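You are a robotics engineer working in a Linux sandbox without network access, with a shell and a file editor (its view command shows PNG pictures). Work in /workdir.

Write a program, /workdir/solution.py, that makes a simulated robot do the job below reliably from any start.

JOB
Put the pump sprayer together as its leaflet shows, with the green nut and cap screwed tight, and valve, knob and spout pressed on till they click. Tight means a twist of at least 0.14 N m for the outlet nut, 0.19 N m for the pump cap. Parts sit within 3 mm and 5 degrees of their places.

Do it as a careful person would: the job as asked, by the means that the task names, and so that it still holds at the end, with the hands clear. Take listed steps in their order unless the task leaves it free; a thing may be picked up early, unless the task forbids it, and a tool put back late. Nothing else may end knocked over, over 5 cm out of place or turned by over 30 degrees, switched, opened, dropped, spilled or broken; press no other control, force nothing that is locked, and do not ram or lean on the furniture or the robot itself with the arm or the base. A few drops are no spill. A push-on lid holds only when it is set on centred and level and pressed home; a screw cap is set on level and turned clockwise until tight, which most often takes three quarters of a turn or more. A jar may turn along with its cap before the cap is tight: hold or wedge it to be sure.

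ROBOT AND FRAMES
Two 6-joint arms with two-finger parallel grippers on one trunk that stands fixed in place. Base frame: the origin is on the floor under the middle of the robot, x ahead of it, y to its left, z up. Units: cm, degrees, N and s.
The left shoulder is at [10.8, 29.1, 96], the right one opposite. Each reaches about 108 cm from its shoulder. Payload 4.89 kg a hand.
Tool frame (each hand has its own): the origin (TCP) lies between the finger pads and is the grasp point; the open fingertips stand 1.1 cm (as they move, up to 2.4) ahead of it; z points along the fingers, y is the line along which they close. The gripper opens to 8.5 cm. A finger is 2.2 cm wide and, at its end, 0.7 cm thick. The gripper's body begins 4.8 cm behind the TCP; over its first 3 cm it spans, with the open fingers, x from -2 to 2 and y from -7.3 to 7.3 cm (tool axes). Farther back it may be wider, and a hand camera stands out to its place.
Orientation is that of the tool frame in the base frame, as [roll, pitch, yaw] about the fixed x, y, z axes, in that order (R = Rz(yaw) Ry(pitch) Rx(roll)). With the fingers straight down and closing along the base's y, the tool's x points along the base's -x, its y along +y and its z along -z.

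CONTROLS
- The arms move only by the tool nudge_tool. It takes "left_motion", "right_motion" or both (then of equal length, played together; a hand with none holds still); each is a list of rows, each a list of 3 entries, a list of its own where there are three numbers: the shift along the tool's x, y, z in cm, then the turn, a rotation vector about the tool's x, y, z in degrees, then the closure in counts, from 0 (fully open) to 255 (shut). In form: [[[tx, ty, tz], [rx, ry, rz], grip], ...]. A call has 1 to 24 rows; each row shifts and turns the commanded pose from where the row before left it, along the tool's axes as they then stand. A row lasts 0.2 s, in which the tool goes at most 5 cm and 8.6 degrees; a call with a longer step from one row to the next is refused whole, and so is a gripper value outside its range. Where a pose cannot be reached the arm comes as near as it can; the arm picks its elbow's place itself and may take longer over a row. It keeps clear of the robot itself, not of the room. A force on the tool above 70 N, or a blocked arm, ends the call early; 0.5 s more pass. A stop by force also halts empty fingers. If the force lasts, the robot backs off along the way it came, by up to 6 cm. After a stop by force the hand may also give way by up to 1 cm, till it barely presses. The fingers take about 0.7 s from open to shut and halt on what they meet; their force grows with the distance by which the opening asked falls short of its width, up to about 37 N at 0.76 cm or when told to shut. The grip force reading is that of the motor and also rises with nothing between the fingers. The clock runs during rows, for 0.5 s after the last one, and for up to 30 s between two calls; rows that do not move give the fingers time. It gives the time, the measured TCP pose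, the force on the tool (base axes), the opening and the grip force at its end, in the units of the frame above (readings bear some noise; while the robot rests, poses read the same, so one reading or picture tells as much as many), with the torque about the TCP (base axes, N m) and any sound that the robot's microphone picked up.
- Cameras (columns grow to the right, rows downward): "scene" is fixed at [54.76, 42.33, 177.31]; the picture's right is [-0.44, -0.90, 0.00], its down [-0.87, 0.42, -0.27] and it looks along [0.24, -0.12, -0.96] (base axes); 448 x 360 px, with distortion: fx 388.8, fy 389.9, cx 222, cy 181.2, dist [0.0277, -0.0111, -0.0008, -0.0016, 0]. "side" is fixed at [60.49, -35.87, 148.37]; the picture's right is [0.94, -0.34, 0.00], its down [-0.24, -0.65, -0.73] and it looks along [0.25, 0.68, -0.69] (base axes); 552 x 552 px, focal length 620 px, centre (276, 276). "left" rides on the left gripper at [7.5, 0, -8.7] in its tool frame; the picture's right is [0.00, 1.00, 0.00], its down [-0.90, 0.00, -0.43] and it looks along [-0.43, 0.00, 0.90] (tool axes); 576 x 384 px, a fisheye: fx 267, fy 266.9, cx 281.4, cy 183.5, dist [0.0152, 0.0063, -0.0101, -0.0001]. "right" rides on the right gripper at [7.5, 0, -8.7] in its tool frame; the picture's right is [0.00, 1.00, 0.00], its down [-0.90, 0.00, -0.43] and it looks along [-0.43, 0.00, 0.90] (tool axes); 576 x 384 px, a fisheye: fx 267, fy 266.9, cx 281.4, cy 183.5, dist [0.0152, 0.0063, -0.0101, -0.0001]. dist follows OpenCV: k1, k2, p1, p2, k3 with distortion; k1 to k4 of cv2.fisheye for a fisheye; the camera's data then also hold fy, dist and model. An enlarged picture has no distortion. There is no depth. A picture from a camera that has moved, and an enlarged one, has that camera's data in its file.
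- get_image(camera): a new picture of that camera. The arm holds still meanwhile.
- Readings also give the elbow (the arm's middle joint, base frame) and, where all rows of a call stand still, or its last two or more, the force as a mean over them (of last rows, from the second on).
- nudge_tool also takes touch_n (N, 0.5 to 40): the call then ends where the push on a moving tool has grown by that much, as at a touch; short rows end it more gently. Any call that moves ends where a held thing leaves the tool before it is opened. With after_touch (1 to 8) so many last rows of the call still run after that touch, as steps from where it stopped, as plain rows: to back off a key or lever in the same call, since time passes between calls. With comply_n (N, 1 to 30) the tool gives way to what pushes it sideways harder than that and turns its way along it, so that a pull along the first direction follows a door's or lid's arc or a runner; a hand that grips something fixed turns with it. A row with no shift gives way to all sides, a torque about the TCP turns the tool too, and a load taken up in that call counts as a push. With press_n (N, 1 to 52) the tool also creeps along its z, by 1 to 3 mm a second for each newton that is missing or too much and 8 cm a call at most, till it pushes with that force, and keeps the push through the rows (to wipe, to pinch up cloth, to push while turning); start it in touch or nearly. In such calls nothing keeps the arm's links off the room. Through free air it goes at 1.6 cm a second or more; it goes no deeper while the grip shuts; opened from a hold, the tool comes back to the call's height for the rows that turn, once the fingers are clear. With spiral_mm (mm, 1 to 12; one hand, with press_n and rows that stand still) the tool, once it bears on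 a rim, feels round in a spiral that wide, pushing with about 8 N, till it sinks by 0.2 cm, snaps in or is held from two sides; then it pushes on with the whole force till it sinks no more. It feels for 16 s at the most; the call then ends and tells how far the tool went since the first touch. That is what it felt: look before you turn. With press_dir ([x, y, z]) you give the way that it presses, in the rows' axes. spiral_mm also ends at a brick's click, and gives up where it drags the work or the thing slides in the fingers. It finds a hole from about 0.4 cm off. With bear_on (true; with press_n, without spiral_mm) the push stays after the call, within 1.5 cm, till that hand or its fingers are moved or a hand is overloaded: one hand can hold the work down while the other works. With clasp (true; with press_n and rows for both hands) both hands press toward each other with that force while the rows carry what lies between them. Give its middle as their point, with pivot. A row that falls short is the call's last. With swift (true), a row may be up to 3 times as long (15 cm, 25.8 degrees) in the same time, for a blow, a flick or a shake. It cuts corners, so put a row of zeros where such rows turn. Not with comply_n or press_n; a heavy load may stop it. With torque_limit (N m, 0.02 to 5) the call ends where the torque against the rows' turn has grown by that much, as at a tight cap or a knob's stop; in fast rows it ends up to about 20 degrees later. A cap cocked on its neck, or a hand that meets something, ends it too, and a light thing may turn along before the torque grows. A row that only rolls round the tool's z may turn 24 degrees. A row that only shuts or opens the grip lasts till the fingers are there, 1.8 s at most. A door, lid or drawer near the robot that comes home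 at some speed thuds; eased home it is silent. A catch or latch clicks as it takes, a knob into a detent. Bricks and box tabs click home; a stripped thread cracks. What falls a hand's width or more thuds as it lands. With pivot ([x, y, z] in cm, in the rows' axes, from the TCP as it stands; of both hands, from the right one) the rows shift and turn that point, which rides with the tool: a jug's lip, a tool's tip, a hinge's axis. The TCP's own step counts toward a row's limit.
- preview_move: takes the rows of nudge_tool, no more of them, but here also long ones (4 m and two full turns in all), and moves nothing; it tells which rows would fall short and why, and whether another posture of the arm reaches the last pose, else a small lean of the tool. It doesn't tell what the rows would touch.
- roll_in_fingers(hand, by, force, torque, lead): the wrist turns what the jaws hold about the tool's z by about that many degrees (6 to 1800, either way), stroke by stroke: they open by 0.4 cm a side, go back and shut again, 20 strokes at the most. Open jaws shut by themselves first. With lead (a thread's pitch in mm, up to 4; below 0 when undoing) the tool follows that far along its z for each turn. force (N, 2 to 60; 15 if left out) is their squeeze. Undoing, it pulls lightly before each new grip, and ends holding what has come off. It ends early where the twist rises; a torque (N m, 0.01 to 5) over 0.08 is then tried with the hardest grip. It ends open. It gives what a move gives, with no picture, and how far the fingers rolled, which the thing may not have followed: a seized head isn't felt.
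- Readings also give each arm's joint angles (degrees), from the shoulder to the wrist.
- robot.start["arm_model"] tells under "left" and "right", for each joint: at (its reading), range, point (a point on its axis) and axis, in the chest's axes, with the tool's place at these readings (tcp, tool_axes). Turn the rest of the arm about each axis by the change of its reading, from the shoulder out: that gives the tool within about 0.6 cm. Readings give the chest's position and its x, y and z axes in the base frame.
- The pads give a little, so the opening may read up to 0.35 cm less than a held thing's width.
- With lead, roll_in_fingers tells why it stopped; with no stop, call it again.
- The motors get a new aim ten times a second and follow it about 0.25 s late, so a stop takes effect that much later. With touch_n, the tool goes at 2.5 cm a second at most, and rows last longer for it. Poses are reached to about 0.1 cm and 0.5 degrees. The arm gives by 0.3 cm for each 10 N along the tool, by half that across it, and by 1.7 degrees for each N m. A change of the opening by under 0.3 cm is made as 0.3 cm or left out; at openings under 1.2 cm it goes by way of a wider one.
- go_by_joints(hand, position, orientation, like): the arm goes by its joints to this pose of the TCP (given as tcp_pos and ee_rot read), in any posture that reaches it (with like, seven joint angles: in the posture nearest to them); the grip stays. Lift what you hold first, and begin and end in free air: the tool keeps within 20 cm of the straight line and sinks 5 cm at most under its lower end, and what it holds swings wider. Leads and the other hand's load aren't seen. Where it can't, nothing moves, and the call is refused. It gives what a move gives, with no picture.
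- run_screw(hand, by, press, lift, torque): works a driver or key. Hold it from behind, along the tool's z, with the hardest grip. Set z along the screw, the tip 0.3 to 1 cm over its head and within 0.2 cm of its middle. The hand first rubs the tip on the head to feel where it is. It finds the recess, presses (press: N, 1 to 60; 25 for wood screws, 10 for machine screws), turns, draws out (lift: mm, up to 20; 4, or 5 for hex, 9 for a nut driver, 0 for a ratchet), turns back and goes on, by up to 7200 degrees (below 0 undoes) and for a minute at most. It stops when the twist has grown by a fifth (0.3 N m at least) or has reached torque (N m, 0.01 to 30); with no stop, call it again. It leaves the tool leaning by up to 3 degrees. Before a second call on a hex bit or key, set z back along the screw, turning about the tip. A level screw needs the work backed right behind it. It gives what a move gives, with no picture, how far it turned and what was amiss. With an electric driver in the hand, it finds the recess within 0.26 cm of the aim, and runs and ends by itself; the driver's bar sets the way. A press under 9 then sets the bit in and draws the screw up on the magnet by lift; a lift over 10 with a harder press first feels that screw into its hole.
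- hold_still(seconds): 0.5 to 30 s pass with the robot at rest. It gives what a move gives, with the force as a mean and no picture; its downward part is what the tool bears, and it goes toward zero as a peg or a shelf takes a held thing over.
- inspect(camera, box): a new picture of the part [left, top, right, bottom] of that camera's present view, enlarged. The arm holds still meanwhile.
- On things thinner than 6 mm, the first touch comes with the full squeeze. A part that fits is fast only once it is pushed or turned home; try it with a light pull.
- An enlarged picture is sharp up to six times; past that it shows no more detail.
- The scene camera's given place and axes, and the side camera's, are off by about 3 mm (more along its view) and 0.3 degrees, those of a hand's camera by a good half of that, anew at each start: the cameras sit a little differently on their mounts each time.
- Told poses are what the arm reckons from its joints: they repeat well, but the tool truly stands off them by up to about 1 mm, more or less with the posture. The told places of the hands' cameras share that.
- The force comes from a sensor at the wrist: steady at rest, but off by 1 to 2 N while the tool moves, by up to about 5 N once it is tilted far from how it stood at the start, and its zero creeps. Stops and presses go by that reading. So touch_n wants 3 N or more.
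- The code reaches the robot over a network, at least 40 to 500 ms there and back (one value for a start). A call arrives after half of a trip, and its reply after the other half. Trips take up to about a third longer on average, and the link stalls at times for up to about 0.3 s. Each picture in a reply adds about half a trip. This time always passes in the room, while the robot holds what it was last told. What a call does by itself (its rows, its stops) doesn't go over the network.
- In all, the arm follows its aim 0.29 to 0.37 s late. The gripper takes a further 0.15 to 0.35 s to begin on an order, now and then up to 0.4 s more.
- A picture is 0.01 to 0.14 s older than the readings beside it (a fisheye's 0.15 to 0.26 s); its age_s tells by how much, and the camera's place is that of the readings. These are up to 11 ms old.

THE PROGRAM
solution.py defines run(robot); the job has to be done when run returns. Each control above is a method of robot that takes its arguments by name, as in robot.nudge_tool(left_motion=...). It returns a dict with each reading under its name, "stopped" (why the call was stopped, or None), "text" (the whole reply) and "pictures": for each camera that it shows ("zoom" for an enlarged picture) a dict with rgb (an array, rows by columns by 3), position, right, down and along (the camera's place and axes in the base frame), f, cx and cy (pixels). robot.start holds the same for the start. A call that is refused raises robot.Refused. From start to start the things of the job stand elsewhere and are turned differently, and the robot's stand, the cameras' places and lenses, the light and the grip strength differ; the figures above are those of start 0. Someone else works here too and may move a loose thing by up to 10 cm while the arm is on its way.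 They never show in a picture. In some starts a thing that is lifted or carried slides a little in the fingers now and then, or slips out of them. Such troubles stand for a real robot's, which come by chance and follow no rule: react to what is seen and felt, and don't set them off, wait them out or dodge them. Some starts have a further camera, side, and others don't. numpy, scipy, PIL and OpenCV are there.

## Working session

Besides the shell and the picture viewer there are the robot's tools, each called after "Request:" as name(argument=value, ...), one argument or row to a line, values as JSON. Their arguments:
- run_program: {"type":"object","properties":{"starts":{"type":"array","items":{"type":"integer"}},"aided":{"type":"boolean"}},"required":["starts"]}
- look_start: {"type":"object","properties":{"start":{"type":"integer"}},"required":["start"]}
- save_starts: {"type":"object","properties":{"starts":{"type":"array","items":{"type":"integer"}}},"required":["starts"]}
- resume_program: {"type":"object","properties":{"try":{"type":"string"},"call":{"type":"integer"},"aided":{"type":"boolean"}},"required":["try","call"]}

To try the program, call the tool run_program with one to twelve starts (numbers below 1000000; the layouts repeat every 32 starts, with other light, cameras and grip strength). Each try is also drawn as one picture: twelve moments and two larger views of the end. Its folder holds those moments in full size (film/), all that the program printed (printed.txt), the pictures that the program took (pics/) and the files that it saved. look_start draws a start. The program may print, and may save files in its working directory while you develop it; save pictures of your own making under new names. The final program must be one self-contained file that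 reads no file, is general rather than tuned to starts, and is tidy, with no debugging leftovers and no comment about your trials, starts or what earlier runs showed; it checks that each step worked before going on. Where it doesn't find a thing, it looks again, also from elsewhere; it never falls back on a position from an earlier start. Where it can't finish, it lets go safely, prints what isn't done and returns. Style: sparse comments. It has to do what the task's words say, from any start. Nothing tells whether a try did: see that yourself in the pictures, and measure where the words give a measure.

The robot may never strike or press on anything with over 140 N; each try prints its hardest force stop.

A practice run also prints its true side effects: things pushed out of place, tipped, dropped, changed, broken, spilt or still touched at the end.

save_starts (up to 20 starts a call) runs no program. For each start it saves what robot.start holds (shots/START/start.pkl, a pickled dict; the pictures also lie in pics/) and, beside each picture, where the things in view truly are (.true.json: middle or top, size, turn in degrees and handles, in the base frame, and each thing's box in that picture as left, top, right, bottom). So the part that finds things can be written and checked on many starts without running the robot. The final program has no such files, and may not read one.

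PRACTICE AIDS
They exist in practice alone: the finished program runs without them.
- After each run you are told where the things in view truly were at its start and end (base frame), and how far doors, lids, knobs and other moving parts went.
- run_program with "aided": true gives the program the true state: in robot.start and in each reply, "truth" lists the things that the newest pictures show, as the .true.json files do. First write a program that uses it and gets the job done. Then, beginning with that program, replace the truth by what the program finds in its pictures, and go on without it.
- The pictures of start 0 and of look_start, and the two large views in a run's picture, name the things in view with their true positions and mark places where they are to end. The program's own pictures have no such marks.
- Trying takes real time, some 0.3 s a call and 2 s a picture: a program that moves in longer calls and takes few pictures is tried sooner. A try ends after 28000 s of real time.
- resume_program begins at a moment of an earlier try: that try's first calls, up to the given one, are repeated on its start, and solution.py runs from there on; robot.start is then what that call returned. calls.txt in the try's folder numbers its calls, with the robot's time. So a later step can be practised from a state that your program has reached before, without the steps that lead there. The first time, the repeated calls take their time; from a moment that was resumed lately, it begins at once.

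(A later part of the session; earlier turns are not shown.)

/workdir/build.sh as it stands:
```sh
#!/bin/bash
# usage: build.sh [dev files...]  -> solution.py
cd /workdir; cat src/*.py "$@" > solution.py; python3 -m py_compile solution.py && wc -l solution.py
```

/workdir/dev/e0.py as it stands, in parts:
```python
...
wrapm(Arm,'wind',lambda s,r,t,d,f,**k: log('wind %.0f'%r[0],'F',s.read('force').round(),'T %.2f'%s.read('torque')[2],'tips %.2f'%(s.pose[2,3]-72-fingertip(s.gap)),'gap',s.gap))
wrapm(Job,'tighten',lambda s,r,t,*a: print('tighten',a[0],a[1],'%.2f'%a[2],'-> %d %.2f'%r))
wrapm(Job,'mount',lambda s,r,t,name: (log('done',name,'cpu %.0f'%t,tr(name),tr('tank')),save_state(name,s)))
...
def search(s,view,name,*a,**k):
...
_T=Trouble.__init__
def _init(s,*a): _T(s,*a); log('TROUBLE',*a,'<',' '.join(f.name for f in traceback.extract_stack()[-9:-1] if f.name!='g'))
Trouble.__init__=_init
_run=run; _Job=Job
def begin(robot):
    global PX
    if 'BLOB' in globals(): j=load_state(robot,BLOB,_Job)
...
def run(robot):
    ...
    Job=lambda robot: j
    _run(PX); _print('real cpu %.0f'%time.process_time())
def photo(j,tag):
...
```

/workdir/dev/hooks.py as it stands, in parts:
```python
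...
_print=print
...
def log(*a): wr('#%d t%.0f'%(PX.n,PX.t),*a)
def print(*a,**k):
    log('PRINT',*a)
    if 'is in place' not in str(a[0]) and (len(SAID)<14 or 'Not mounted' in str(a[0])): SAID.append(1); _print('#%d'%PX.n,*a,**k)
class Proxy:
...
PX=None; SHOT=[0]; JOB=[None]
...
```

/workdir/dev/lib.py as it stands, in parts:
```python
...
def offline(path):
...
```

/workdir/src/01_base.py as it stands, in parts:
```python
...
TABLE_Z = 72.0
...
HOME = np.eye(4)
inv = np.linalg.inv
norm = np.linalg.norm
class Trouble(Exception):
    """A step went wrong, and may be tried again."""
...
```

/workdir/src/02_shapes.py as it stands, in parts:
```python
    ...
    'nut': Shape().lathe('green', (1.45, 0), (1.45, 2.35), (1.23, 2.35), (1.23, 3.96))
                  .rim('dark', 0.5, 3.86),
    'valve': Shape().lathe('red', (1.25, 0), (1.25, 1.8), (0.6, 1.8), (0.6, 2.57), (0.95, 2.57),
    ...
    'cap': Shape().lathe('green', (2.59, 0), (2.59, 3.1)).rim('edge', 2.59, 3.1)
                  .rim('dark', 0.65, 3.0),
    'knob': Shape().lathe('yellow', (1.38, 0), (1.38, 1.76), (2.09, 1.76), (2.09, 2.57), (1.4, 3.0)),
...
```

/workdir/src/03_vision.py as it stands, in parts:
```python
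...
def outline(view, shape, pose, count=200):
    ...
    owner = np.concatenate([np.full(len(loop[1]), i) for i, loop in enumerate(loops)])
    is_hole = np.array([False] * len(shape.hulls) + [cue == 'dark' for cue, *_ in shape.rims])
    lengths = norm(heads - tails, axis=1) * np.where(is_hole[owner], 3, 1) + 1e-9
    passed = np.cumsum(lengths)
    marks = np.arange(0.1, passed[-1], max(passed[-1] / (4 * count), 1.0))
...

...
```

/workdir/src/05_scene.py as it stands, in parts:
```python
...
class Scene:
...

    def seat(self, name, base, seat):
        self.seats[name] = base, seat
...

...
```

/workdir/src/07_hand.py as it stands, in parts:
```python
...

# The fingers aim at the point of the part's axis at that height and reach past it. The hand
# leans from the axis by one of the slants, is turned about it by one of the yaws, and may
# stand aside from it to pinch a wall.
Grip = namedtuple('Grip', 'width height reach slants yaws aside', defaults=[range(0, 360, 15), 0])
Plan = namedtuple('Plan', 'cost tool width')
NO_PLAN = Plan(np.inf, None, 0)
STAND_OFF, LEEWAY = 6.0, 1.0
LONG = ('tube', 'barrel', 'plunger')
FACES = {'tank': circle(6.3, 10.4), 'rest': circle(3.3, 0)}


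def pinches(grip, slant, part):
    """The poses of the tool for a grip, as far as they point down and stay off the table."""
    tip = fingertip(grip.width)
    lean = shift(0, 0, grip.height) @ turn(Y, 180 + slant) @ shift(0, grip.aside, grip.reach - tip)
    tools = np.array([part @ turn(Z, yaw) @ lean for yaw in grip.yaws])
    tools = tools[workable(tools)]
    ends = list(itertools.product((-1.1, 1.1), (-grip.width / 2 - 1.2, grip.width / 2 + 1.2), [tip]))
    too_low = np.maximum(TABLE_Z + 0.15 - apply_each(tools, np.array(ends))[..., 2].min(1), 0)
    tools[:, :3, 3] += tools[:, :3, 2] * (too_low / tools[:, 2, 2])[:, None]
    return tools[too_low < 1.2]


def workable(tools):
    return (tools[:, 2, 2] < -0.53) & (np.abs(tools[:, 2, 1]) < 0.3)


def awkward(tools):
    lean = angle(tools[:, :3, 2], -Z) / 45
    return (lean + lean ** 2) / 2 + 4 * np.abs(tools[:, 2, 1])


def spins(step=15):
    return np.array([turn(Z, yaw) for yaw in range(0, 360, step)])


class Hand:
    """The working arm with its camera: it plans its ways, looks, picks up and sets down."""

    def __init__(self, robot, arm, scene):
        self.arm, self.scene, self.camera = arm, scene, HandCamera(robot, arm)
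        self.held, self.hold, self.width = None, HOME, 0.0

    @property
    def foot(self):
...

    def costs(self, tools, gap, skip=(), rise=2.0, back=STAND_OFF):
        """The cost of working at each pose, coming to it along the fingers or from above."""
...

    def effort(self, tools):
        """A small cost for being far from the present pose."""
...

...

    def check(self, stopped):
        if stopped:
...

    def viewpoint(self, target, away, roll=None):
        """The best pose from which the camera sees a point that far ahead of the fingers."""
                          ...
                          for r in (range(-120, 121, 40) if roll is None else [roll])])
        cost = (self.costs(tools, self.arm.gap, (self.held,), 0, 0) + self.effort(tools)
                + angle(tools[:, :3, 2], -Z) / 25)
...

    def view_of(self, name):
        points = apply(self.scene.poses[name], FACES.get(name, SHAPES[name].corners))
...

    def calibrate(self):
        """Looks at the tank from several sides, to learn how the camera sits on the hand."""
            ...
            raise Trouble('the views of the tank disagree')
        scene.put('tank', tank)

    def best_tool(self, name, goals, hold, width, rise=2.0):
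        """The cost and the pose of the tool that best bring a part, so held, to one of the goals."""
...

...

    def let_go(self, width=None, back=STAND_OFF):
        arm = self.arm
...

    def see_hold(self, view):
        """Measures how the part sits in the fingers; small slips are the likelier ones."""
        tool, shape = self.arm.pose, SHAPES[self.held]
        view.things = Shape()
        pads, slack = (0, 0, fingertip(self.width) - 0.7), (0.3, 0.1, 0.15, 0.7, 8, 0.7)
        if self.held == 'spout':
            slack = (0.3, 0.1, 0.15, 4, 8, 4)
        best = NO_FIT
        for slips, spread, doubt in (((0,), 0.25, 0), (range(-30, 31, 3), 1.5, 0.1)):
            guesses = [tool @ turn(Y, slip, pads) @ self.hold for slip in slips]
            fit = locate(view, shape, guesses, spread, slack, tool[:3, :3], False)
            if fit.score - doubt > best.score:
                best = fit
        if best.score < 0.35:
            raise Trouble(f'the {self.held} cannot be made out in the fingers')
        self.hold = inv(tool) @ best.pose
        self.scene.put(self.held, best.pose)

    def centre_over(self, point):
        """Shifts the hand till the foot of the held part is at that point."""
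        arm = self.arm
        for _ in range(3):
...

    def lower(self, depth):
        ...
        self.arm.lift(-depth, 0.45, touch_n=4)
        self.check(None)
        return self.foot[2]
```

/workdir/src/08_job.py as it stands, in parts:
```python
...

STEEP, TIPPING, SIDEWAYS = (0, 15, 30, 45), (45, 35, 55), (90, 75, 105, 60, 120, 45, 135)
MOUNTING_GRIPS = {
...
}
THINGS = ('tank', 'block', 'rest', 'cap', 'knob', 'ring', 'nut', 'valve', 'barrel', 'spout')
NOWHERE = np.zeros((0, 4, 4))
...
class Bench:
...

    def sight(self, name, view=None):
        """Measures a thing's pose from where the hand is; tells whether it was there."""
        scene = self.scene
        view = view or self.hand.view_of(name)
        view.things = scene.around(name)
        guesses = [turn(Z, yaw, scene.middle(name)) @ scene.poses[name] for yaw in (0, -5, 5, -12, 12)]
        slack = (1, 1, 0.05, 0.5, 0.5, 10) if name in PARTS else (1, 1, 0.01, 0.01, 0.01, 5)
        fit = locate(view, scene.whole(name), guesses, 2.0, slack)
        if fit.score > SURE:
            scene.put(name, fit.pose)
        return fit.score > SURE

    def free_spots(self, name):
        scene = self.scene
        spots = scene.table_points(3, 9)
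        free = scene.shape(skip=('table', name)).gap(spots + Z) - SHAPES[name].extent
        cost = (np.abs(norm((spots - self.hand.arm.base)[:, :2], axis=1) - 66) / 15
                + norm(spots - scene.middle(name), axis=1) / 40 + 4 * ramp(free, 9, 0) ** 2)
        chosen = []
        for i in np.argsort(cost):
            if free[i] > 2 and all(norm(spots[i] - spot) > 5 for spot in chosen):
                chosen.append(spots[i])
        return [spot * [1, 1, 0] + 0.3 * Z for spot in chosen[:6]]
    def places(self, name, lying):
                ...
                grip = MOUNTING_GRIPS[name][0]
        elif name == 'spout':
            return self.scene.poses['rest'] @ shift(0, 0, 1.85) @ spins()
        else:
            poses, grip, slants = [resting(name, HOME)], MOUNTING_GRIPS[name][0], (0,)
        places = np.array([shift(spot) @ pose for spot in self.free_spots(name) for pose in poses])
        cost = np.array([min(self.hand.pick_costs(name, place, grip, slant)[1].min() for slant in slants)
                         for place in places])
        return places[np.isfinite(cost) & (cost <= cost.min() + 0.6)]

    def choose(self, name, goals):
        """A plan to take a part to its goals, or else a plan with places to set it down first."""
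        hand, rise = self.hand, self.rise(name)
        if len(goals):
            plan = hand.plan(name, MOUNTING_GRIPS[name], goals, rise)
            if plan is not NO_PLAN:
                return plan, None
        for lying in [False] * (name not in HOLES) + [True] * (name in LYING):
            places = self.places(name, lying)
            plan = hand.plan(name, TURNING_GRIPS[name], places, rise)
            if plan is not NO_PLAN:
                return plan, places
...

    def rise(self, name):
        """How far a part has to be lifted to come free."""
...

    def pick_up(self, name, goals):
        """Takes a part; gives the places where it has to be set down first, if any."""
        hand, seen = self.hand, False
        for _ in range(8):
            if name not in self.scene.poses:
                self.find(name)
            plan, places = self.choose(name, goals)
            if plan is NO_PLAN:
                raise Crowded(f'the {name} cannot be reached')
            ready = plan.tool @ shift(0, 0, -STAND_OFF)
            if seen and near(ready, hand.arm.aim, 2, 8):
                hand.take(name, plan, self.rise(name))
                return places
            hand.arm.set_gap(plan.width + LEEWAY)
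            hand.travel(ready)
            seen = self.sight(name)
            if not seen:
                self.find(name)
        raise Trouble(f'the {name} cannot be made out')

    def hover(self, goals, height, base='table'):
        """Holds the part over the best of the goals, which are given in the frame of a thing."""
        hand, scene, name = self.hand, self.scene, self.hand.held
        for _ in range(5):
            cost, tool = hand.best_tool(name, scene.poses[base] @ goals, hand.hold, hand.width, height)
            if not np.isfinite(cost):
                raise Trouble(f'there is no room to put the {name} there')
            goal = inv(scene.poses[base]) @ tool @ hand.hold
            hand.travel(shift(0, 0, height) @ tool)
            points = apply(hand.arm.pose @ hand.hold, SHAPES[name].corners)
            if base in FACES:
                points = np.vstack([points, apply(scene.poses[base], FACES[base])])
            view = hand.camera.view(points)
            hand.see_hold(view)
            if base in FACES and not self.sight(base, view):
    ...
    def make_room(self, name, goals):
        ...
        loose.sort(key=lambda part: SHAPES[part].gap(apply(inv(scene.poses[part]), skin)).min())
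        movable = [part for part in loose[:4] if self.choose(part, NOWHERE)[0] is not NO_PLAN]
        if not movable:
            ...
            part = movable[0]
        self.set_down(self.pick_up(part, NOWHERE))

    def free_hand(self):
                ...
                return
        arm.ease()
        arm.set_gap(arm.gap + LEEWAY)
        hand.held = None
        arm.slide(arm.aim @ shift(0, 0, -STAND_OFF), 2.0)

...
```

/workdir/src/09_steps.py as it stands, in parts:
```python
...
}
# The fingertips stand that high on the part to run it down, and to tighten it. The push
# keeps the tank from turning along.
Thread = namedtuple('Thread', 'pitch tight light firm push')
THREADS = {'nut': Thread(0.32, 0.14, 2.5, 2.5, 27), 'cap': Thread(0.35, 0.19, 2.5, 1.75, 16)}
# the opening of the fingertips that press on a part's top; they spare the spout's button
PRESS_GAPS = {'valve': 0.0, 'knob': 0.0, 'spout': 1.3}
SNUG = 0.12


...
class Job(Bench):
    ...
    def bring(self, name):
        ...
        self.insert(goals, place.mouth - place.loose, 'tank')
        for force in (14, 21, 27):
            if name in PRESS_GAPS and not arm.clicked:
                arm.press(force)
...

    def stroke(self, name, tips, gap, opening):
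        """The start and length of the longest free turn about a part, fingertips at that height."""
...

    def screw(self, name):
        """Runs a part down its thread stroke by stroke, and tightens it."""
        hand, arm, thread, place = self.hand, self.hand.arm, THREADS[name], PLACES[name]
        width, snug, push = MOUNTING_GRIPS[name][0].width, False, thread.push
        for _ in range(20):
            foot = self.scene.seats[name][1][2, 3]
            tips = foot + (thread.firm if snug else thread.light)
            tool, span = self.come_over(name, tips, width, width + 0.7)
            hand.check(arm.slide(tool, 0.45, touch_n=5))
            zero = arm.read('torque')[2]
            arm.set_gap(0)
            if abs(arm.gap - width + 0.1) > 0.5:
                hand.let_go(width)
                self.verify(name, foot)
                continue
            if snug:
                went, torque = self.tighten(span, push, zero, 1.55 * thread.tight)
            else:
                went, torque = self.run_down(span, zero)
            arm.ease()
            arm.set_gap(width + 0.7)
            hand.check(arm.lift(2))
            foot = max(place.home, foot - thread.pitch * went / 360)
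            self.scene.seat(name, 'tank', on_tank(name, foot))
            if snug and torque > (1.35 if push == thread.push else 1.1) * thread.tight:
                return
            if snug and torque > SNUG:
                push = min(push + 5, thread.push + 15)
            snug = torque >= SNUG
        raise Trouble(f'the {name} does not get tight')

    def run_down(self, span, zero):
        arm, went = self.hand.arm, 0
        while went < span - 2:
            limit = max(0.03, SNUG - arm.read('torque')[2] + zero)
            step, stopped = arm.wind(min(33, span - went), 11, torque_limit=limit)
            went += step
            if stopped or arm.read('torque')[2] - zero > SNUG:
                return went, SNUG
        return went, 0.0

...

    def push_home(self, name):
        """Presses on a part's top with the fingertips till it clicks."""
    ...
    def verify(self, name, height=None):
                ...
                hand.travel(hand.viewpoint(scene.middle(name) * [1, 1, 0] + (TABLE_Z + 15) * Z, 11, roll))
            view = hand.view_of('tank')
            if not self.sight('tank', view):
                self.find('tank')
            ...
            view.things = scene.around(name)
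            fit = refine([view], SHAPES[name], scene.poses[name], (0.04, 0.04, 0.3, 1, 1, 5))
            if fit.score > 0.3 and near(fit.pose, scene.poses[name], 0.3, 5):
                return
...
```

View /workdir/tmp/m.png

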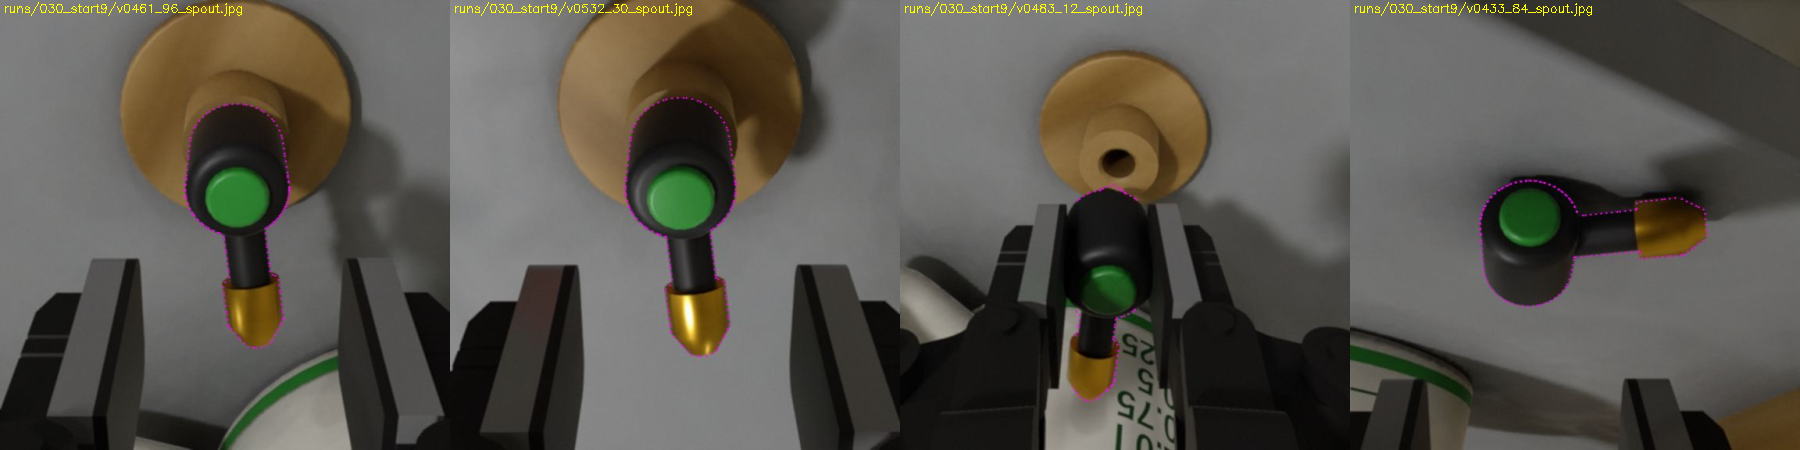

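```bash
cd /workdir
cat > tmp/ed.py <<'EOF'
def sub(f,a,b,n=1):
    f='/workdir/'+f; s=open(f).read(); assert s.count(a)>=1,(f,a); open(f,'w').write(s.replace(a,b) if n==0 else s.replace(a,b,n))
def between(f,a,b,new):
    f='/workdir/'+f; s=open(f).read(); i=s.index(a); j=s.index(b,i+1) if b else len(s); open(f,'w').write(s[:i]+new+s[j:])
EOF
python3 - <<'EOF'
exec(open('/workdir/tmp/ed.py').read())
f='src/02_shapes.py'
sub(f,".rim('dark', 0.5, 3.86)",".rim('edge', 0.55, 3.96)")
sub(f,".rim('dark', 0.65, 3.0)",".rim('edge', 0.65, 3.05)")
f='src/03_vision.py'
sub(f,"""    is_hole = np.array([False] * len(shape.hulls) + [cue == 'dark' for cue, *_ in shape.rims])
""","""    is_hole = np.array([False] * len(shape.hulls)
                       + [cue == 'dark' or np.ptp(rim[:, 0]) < 1.4 for cue, rim, _ in shape.rims])
""")
f='src/07_hand.py'
between(f,"# The fingers aim","class Hand:",'''# The fingers aim at the point of the part's axis at that height and reach past it. The hand
# leans from the axis by one of the slants and is turned about it by one of the yaws. It may
# stand aside to pinch a wall, or be rolled to take the part by its ends.
AROUND = range(0, 360, 5)
Grip = namedtuple('Grip', 'width height reach slants yaws aside roll', defaults=[AROUND, 0, 0])
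Plan = namedtuple('Plan', 'cost tool width')
NO_PLAN = Plan(np.inf, None, 0)
STAND_OFF, LEEWAY = 6.0, 1.0
CRAMPED = 20.0
FACES = {'tank': circle(6.3, 10.4), 'rest': circle(3.3, 0)}


@functools.lru_cache(None)
def spins(yaws):
    return np.array([turn(Z, yaw) for yaw in yaws])


def pinches(grip, slant, part):
    """The poses of the tool for a grip, as far as they point down and stay off the table."""
    tip = fingertip(grip.width)
    tools = (part @ spins(grip.yaws) @ shift(0, 0, grip.height) @ turn(Y, 180 + slant)
             @ turn(Z, grip.roll) @ shift(0, grip.aside, grip.reach - tip))
    tools = tools[workable(tools)]
    ends = list(itertools.product((-1.1, 1.1), (-grip.width / 2 - 1.2, grip.width / 2 + 1.2), [tip]))
    too_low = np.maximum(TABLE_Z + 0.15 - apply_each(tools, np.array(ends))[..., 2].min(1), 0)
    tools[:, :3, 3] += tools[:, :3, 2] * (too_low / tools[:, 2, 2])[:, None]
    return tools[too_low < 1.2]


def workable(tools):
    return (tools[:, 2, 2] < -0.53) & (np.abs(tools[:, 2, 1]) < 0.3)


def awkward(tools):
    lean = angle(tools[:, :3, 2], -Z) / 45
    return (lean + lean ** 2) / 2 + 4 * np.abs(tools[:, 2, 1])


''')
sub(f,"self.held, self.hold, self.width = None, HOME, 0.0\n","self.held, self.hold, self.width = None, HOME, 0.0\n        self.misses = []\n")
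between(f,"    def costs(self","    def effort(self",'''    def cheapest(self, tools, gap, name, extra=0.0, rise=2.0, back=STAND_OFF, bound=np.inf):
        """The best of these poses to work at, coming along the fingers or from above, with its cost."""
        best = Plan(bound, None, gap)
        if not len(tools):
            return NO_PLAN
        stages = np.array([tools, tools @ shift(0, 0, -back), shift(0, 0, rise) @ tools])
        costs = self.arm.strain(stages).reshape(3, -1).mean(0) + self.effort(tools) + extra
        for batch in np.split(np.argsort(costs), range(12, len(tools), 40)):
            room = np.full(len(batch), 4.0)
            for stage in stages:
                able = (costs[batch] < best.cost) & (room > -0.3)
                if able.any():
                    room[able] = np.minimum(room[able], self.room(stage[batch[able]], gap, (name,)))
            total = costs[batch] + 2 * ramp(room, 2, 0) ** 2 + CRAMPED * (room < 0) * (1 - room)
            total[room <= -0.3] = np.inf
            if total.min() < best.cost:
                best = Plan(total.min(), tools[batch[total.argmin()]], gap)
        return NO_PLAN if best.tool is None else best

''')
between(f,"        cost = (self.costs(tools, self.arm.gap","    def view_of(",'''        hidden = self.scene.shape(skip=('table', self.held)).crossed(target + 3 * Z, (tools @ CAMERA)[:, :3, 3])
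        extra = angle(tools[:, :3, 2], -Z) / 25 + 2 * hidden
        best = self.cheapest(tools, self.arm.gap, self.held, extra, 0, 0)
        if best.cost > CRAMPED:
            raise Trouble('there is no place to look from')
        return best.tool

''')
between(f,"    def view_of(","    def calibrate(",'''    def view_of(self, *names):
        points = np.vstack([apply(self.scene.poses[name], FACES.get(name, SHAPES[name].corners))
                            for name in names])
        return self.camera.view(np.vstack([points + side for side in (X, -X, Y, -Y)]))

''')
sub(f,"""        scene.put('tank', tank)
""","""        scene.correct('tank', tank)
""")
between(f,"    def best_tool(","    def let_go(",'''    def best_put(self, name, goals, hold, width, rise=2.0, bound=np.inf):
        """The best pose of the tool that brings a part, so held, to one of the goals."""
        if name != 'spout':
            goals = (goals[:, None] @ spins(AROUND[::1 + (len(goals) > 1)])).reshape(-1, 4, 4)
        tools = goals @ inv(hold)
        tools = tools[workable(tools)]
        return self.cheapest(tools, width + LEEWAY, name, awkward(tools), rise, bound=bound)

    def best_pick(self, name, part, grip, slant, rise=2.0, bound=np.inf):
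        if name != 'spout' and angle(part[:3, 2], Z) % 170 > 20:
            part = frame(part[:3, 3], part[:3, 2], Z)
        tools = pinches(grip, slant, part)
        extra = awkward(tools) + (10 < abs(slant + 65) % 180 - 90 + 35 < 60)
        for miss in self.misses:
            extra += 3 * (np.abs(tools - miss)[:, :3].max(1) < (0.35, 0.35, 0.35, 1.0)).all(1)
        return self.cheapest(tools, grip.width + LEEWAY, name, extra, rise, bound=bound)

    def plan(self, name, grips, goals, rise=2.0):
        """The best way to take a part by one of the grips, so that it can go to one of the goals."""
        part, best = self.scene.poses[name], NO_PLAN
        for rank, grip in enumerate(grips if len(goals) else ()):
            for slant in sorted({*grip.slants, *np.negative(grip.slants)}, key=abs):
                pick = self.best_pick(name, part, grip, slant, rise, best.cost - rank)
                if pick is not NO_PLAN:
                    cost = rank + pick.cost
                    cost += self.best_put(name, goals, inv(pick.tool) @ part, grip.width,
                                          bound=best.cost - cost).cost
                    if cost < best.cost:
                        best = Plan(cost, pick.tool, grip.width)
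        return best

    def take(self, name, plan, rise=2.0):
        arm = self.arm
        self.misses.append(plan.tool)
        arm.set_gap(plan.width + LEEWAY)
        self.check(arm.slide(plan.tool @ shift(0, 0, -3.5)))
        self.check(arm.slide(plan.tool, 0.5, touch_n=5))
        arm.set_gap(0)
        if abs(arm.gap - plan.width + 0.1) > 0.45:
            self.let_go(max(plan.width, arm.gap))
            raise Trouble(f'the {name} was missed')
        self.misses.pop()
        self.held, self.width = name, arm.gap
        self.scene.seats.pop(name, None)
        self.hold = inv(arm.pose) @ self.scene.poses[name]
        self.hold[1, 3] = (inv(plan.tool) @ self.scene.poses[name])[1, 3]
        self.check(arm.lift(rise))

''')
sub(f,"(10 < abs(slant + 65) % 180 - 90 + 35 < 60)","end_on(slant)")
sub(f,"class Hand:",'''def end_on(slant):
    """A cost for a grip in which the hand's camera looks along the part's axis."""
    return ramp(abs((slant - 28 + 90) % 180 - 90), 30, 10)


class Hand:''')
between(f,"    def check(","    def viewpoint(",'''    def check(self, stopped=None):
        if stopped:
            self.arm.settle()
        name = self.held
        if name and (self.arm.gap < 0.3 or 'left the tool' in str(stopped)):
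            self.held = None
            self.scene.lose(name, self.arm.pose[:3, 3])
            raise Trouble(f'the {name} left the fingers')
        if name and abs(self.arm.gap - self.width) > 0.4:
            self.width = self.arm.gap
            raise Trouble(f'the {name} slid in the fingers')
        if stopped:
            raise Trouble(f'the arm was stopped: {stopped}')

''')
between(f,"    def see_hold(","    def centre_over(",'''    def see_hold(self, view):
        """Measures how the part sits in the fingers; small slips are the likelier ones."""
        self.check()
        tool, shape, is_spout = self.arm.pose, SHAPES[self.held], self.held == 'spout'
        view.things = Shape()
        pads, wobble = (0, 0, fingertip(self.width) - 0.7), 4 if is_spout else 0.7
        best = NO_FIT
        for slips, spread, doubt in (((0,), 0.25, 0), (range(-30, 31, 3), 1.8, 0.15)):
            guesses = [tool @ turn(Y, slip, pads) @ self.hold @ turn(Z, yaw) for slip in slips
                       for yaw in ((0, -5, 5, -10, 10, -16, 16) if is_spout else (0,))]
            fit = locate(view, shape, guesses, spread, (0.3, 0.1, 0.15, wobble, 8, wobble), tool[:3, :3], False)
            if fit.score - doubt > best.score:
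                best = fit
            if best.score > 0.7:
                break
        if best.score < (0.45 if is_spout else 0.35):
            raise Trouble(f'the {self.held} cannot be made out in the fingers')
        self.hold = inv(tool) @ best.pose
        self.scene.put(self.held, best.pose)

''')
sub(f,"self.check(None)","self.check()")
f='src/05_scene.py'
sub(f,"""    def seat(self, name""","""    def correct(self, name, pose):
        \"\"\"Takes a finer pose of a thing; a small error in it is one that all things share.\"\"\"
        error = pose[:3, 3] - self.poses[name][:3, 3]
        if norm(error) < 1.3:
            self.poses = {thing: shift(error) @ old for thing, old in self.poses.items()}
        self.put(name, pose)

    def seat(self, name""")
f='src/08_job.py'
between(f,"STEEP, TIPPING","THINGS =",'''STEEP, SIDEWAYS, ANY = range(0, 51, 5), range(45, 136, 15), [*range(0, 60, 5), *range(60, 136, 15)]
MOUNTING_GRIPS = {
    'tube': [Grip(1.7, 11.3, 0.6, STEEP)],
    'nut': [Grip(2.46, 3.2, 0.7, (0,))],
    'valve': [Grip(2.5, 1.2, 0.7, (0,))],
    'ring': [Grip(0.9, 0.6, 0.27, (0,), aside=2.33)],
    'barrel': [Grip(4.08, 9.5, 0.7, STEEP)],
    'plunger': [Grip(1.2, 12.3, 0.8, STEEP)],
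    'cap': [Grip(5.18, 2.6, 0.6, (0,))],
    'knob': [Grip(4.18, 2.15, 0.9, (0,))],
    'spout': [Grip(2.08, 2.6, 0.9, (0,), (0, 180))],
}
TURNING_GRIPS = {
    'tube': [Grip(1.7, 11.3, 0.6, SIDEWAYS)],
    'nut': [Grip(2.9, 1.5, 1.0, ANY), Grip(3.96, 1.98, 0.9, (90,), roll=90)],
    'valve': [Grip(2.5, 1.2, 0.9, ANY), Grip(3.2, 1.6, 0.8, (90,), roll=90)],
    'ring': [Grip(0.9, 0.6, 0.4, (0, 10, 20), aside=2.33), Grip(0.8, 1.7, 1.1, (30, 45, 55), aside=2.4)],
    'barrel': [Grip(3.04, 6.0, 1.0, (55, *SIDEWAYS)), Grip(4.08, 9.5, 0.7, STEEP)],
    'plunger': [Grip(1.2, 7.0, 0.6, SIDEWAYS)],
    'cap': [Grip(5.18, 1.7, 0.9, ANY), Grip(3.1, 1.55, -0.5, (90,), roll=90)],
    'knob': [Grip(4.18, 2.15, 0.9, ANY), Grip(3.0, 1.5, 0.5, (90,), roll=90)],
    'spout': [Grip(2.08, 0.67, -0.54, (45,), (90, 270)), Grip(2.08, 1.9, 0.8, SIDEWAYS[1:-1], (90, 270)),
              Grip(4.0, 2.0, 0.7, (90,), roll=90)],
}
''')
between(f,"    def sight(","    def free_spots(",'''    def sight(self, name, view=None):
        """Measures a thing's pose from where the hand is; tells whether it was there."""
        scene = self.scene
        view = view or self.hand.view_of(name)
        is_seated = name in scene.seats and self.sight(scene.seats[name][0], view)
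        view.things, pose, best = scene.around(name), scene.poses[name], NO_FIT
        is_round = name not in ('tank', 'block', 'spout') and abs(pose[2, 2]) > 0.99
        pivot = pose[:3, 3] if abs(pose[2, 2]) > 0.99 else scene.middle(name)
        loose = (0.05, 0.5, 0.5) if name in PARTS else (0.01, 0.01, 0.01)
        for yaws, spread, doubt in (((0, -5, 5), 0.15 if is_seated else 1.2, 0), (AROUND, 3.5, 0.05)):
            guesses = [turn(Z, yaw, pivot) @ pose for yaw in ((0,) if is_round else yaws)]
            fit = locate(view, scene.whole(name), guesses, spread,
                         (spread, spread, *loose, 0.01 if is_round else 7))
            if fit.score - doubt > best.score:
                best = fit
            if best.score > 0.66 and near(best.pose, pose, 1.0, 6):
                break
        if best.score > SURE:
            scene.put(name, best.pose)
        return best.score > SURE

''')
sub(f,"""        cost = np.array([min(self.hand.pick_costs(name, place, grip, slant)[1].min() for slant in slants)
                         for place in places])
        return places[np.isfinite(cost) & (cost <= cost.min() + 0.6)]
""","""        cost = np.array([min(self.hand.best_pick(name, place, grip, slant).cost for slant in slants)
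                         for place in places])
        return places[cost < min(cost.min() + 0.6, CRAMPED)]
""")
sub(f,"shift(0, 0, 1.85) @ spins()","shift(0, 0, 1.85) @ spins(AROUND[::2])")
between(f,"    def choose(","    def rise(",'''    def choose(self, name, goals):
        """A plan to take a part to its goals, or else a plan with places to set it down first."""
        hand, rise = self.hand, self.rise(name)
        options = [(hand.plan(name, MOUNTING_GRIPS[name], goals, rise), None)]
        for lying in [False] * (name not in HOLES) + [True] * (name in LYING):
            if options[-1][0].cost > CRAMPED:
                places = self.places(name, lying)
                options.append((hand.plan(name, TURNING_GRIPS[name], places, rise), places))
        return min(options, key=lambda option: option[0].cost)

''')
between(f,"    def pick_up(","    def hover(",'''    def pick_up(self, name, goals):
        """Takes a part; gives the places where it has to be set down first, if any."""
        hand, scene = self.hand, self.scene
        for _ in range(6):
            if name not in scene.poses:
                self.find(name)
            plan, places = self.choose(name, goals)
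            if plan is NO_PLAN:
                raise Crowded(f'the {name} cannot be reached')
            hand.arm.set_gap(plan.width + LEEWAY)
            hand.travel(plan.tool @ shift(0, 0, -STAND_OFF))
            before = scene.poses[name]
            if not self.sight(name):
                self.find(name)
                continue
            tool = scene.poses[name] @ inv(before) @ plan.tool
            cost = hand.cheapest(tool[None], plan.width + LEEWAY, name, rise=self.rise(name)).cost
            if near(tool, plan.tool, 1.5, 10) and cost < plan.cost + 3:
                hand.take(name, plan._replace(tool=tool), self.rise(name))
                return places
        raise Trouble(f'the {name} cannot be made out')

''')
sub(f,"""            cost, tool = hand.best_tool(name, scene.poses[base] @ goals, hand.hold, hand.width, height)
            if not np.isfinite(cost):
""","""            tool = hand.best_put(name, scene.poses[base] @ goals, hand.hold, hand.width, height).tool
            if tool is None:
""")
sub(f,"""            points = apply(hand.arm.pose @ hand.hold, SHAPES[name].corners)
            if base in FACES:
                points = np.vstack([points, apply(scene.poses[base], FACES[base])])
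            view = hand.camera.view(points)
""","""            scene.put(name, hand.arm.pose @ hand.hold)
            view = hand.view_of(name, base) if base in FACES else hand.view_of(name)
""")
between(f,"        movable = [part","        self.set_down(self.pick_up(part",'''        for part in loose[:3]:
            pose = scene.poses.pop(part)
            helps = self.choose(name, goals)[0] is not NO_PLAN
            scene.poses[part] = pose
            if helps and self.choose(part, NOWHERE)[0] is not NO_PLAN:
                break
        else:
            raise Lost(f'there is no room to take the {name}')
''')
sub(f,"""        arm.set_gap(arm.gap + LEEWAY)
        hand.held = None
""","""        arm.set_gap(max(arm.gap, hand.width) + LEEWAY)
        hand.held = None
""")
f='src/09_steps.py'
sub(f,"""# The fingertips stand that high on the part to run it down, and to tighten it. The push
# keeps the tank from turning along.
Thread = namedtuple('Thread', 'pitch tight light firm push')
THREADS = {'nut': Thread(0.32, 0.14, 2.5, 2.5, 27), 'cap': Thread(0.35, 0.19, 2.5, 1.75, 16)}
""","""# The twists at which a part is snug and tight. To run it down, and to tighten it: the height
# of the fingertips on it, and the push that keeps the tank from turning along.
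Thread = namedtuple('Thread', 'pitch snug tight grasps pushes')
THREADS = {'nut': Thread(0.32, 0.11, 0.14, (2.5, 2.5), (22, 28)),
           'cap': Thread(0.35, 0.125, 0.19, (2.5, 1.75), (12, 16))}
""")
sub(f,"SNUG = 0.12\n","")
sub(f,"""        for force in (14, 21, 27):
""","""        if name == 'spout':
            self.aim_nozzle()
        for force in (14, 21, 27):
""")
sub(f,"""    def stroke(self""","""    def aim_nozzle(self):
        hand, scene = self.hand, self.scene
        for _ in range(3):
            scene.put('spout', hand.arm.pose @ hand.hold)
            view = hand.view_of('spout', 'tank')
            hand.see_hold(view)
            if not self.sight('tank', view):
                return
            error = rotation_between(scene.poses['spout'], scene.poses['tank'] @ PLACES['spout'].axis)[2]
            if abs(error) < 1.2:
                return
            hand.check(hand.arm.slide(turn(Z, error, hand.foot) @ hand.arm.aim))

    def stroke(self""")
between(f,"    def screw(","    def push_home(",'''    def screw(self, name):
        """Runs a part down its thread stroke by stroke, and tightens it."""
        hand, arm, thread = self.hand, self.hand.arm, THREADS[name]
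        width, is_snug, more = MOUNTING_GRIPS[name][0].width, False, 0
        for _ in range(20):
            foot = self.scene.seats[name][1][2, 3]
            tool, span = self.come_over(name, foot + thread.grasps[is_snug], width, width + 0.7)
            hand.check(arm.slide(tool, 0.45, touch_n=5))
            zero = arm.read('torque')[2]
            arm.set_gap(0)
            if abs(arm.gap - width + 0.1) > 0.5:
                hand.let_go(width)
                self.verify(name, foot)
                continue
            if is_snug:
                went, torque = self.tighten(thread, min(span, 40), zero, thread.pushes[1] + more)
            else:
                went, torque = self.run_down(thread, span, zero)
            arm.ease()
            arm.set_gap(width + 0.7)
            hand.check(arm.lift(2))
            foot = max(PLACES[name].home, foot - thread.pitch * went / 360)
            self.scene.seat(name, 'tank', on_tank(name, foot))
            if torque > (1.15 if more else 1.35) * thread.tight:
                return
            if is_snug and torque > thread.snug:
                more = min(more + 4, 16)
            is_snug = torque >= thread.snug
        raise Trouble(f'the {name} does not get tight')

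    def run_down(self, thread, span, zero):
        arm, went = self.hand.arm, 0
        arm.press(thread.pushes[0])
        while went < span - 4:
            limit = max(0.03, thread.snug - arm.read('torque')[2] + zero)
            step, stopped = arm.wind(min(33, span - went), thread.pushes[0], torque_limit=limit)
            went += step
            if stopped or arm.read('torque')[2] - zero > thread.snug - 0.02:
                return went, thread.snug
        return went, 0.0

    def tighten(self, thread, span, zero, push):
        """Turns by small steps till the twist is ample or rises no more; gives turn and twist."""
        arm, torques = self.hand.arm, [0.0, 0.0]
        arm.press(push)
        while 5 * (len(torques) - 1) <= span and torques[-1] < thread.tight + 0.1:
            arm.wind(5, push)
            torques.append(arm.read('torque')[2] - zero)
            if thread.snug < max(torques) < max(torques[:-2]) + 0.015:
                break
        return 5 * (len(torques) - 2), max(torques)

''')
sub(f,"        arm.ease()\n        arm.set_gap(gap)\n","        arm.ease()\n")
sub(f,"view = hand.view_of('tank')\n","view = hand.view_of('tank', name)\n")
sub(f,"""            fit = refine([view], SHAPES[name], scene.poses[name], (0.04, 0.04, 0.3, 1, 1, 5))
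""","""            fit = max((refine([view], SHAPES[name], scene.poses[name] @ turn(Z, yaw), (0.04, 0.04, 0.3, 1, 1, 5))
                       for yaw in ((0, -6, 6) if name == 'spout' else (0,))), key=lambda fit: fit.score)
""")
f='dev/e0.py'
sub(f,"print('tighten',a[0],a[1],'%.2f'%a[2],'-> %d %.2f'%r)","print('tighten',a[1],a[3],'%.2f'%a[2],'-> %d %.2f'%r)")
sub(f,"def _init(s,*a): _T(s,*a); log(","NT=[0]\ndef _init(s,*a):\n    _T(s,*a); NT[0]+=1\n    if NT[0]>14 or PX.t>1700: print('Not mounted: DEV LIMIT'); raise SystemExit\n    log(")
sub(f,"    _run(PX); _print(","    try: _run(PX)\n    except SystemExit: pass\n    _print(")
EOF
cat > tmp/a2.py <<'EOF'
exec(open('/workdir/dev/lib.py').read())
for path,name in (('runs/030_start1/state_ring.pkl','barrel'),('runs/030_start2/state_nut.pkl','valve'),('runs/030_start1/state_tube.pkl','nut'),('runs/030_start1/state_cal.pkl','tube'),('runs/030_start9/state_knob.pkl','spout'),('runs/030_start1/state_valve.pkl','ring')):
    j,h,sc=offline(path); t=time.time()
    p,pl=j.choose(name,sc.poses['tank']@on_tank(name,PLACES[name].loose)[None])
    print(name,round(p.cost,2),p.width,'mount' if pl is None else 'up' if pl[0][2,2]>.9 else 'lie',None if p.tool is None else (round(angle(p.tool[:3,2],-Z)),round(h.arm.posture(p.tool).roll[0])),'%.1fs'%(time.time()-t))
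EOF
python3 tmp/a2.py
```

```text
barrel 27.87 4.08 up (30, -74) 3.4s
valve 2.81 3.2 lie (10, 9) 2.0s
nut 3.93 2.9 up (40, 47) 0.6s
tube 2.52 1.7 mount (15, -61) 0.8s
spout 6.27 2.08 up (46, -27) 0.2s
ring 2.42 0.9 mount (0, 64) 0.1s
```

```bash
cd /workdir; cat > tmp/a3.py <<'EOF'
exec(open('/workdir/tmp/a1.py').read().split("if __name__")[0])
j,h,sc=offline('runs/030_start1/state_ring.pkl'); name='barrel'
g=MOUNTING_GRIPS[name][0]
for s in (25,30,35,40,45,50,55):
    tools=pinches(g,s,sc.poses[name]); why(h,tools,g.width+LEEWAY,name,top=2)
print(sc.poses['table'],sc.poses['plunger'][:3,3],sc.poses['barrel'][:3,3])
EOF
python3 tmp/a3.py
```

```text
   -1.8 at table arm8 tilt 25 az 91 roll 101 strain 0.2
   -1.8 at table arm8 tilt 25 az 86 roll 107 strain 0.2
   -0.1 at table arm8 tilt 30 az 91 roll 100 strain 0.1
   -0.1 at table arm8 tilt 30 az 86 roll 106 strain 0.2
   -0.3 at plunger palm tilt 35 az 86 roll 105 strain 0.2
   -0.3 at plunger palm tilt 35 az 81 roll 111 strain 0.2
   -0.3 at plunger palm tilt 40 az 101 roll 84 strain 0.1
   -0.4 at plunger palm tilt 40 az 86 roll 104 strain 0.2
   -0.3 at plunger palm tilt 45 az 101 roll 82 strain 0.0
   -0.4 at plunger palm tilt 45 az 86 roll 103 strain 0.2
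   -0.2 at plunger palm tilt 50 az 101 roll 79 strain 0.3
   -0.4 at plunger palm tilt 50 az 86 roll 103 strain 0.4
   -0.2 at plunger palm tilt 55 az 101 roll 76 strain 0.5
   -0.3 at plunger palm tilt 55 az 86 roll 102 strain 0.6
[[ 1.    0.   -0.   86.01]
 [-0.    1.    0.   25.18]
 [ 0.   -0.    1.   72.  ]
 [ 0.    0.    0.    1.  ]] [78.33 47.72 73.2 ] [78.91 53.6  72.  ]
```

```bash
cd /workdir; python3 - <<'EOF'
exec(open('/workdir/tmp/ed.py').read())
sub('src/08_job.py',"key=lambda option: option[0].cost)","key=lambda option: option[0].cost + 3 * (option[1] is not None))")
sub('dev/hooks.py',"len(SAID)<14","len(SAID)<10")
EOF
cat > dev/sum.py <<'EOF'
# usage: sum.py 031  -> judge each try from its log's last truth
import sys,glob,re,os
for d in sorted(glob.glob('/workdir/runs/%s_start*'%sys.argv[1]),key=lambda d:int(d.split('start')[1])):
    L=open(d+'/log.txt').read().split('\n')
    ev=[re.sub(r' <.*','',l.split(' ',2)[2])[:60].replace('TROUBLE ','').replace('PRINT ','')+'@'+l.split()[0][1:] for l in L if re.search('TROUBLE|FIND|MAKE ROOM|Not mounted',l)]
    print(d.split('/')[-1],L[-2].split()[:2],'done',sum('PRINT The' in l and 'in place' in l for l in L),[l.split('-> ')[1] for l in L if 'tighten' in l],'|',' ; '.join(ev)[:600])
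EOF
./build.sh dev/hooks.py dev/e0.py
```

```text
1979 solution.py
```

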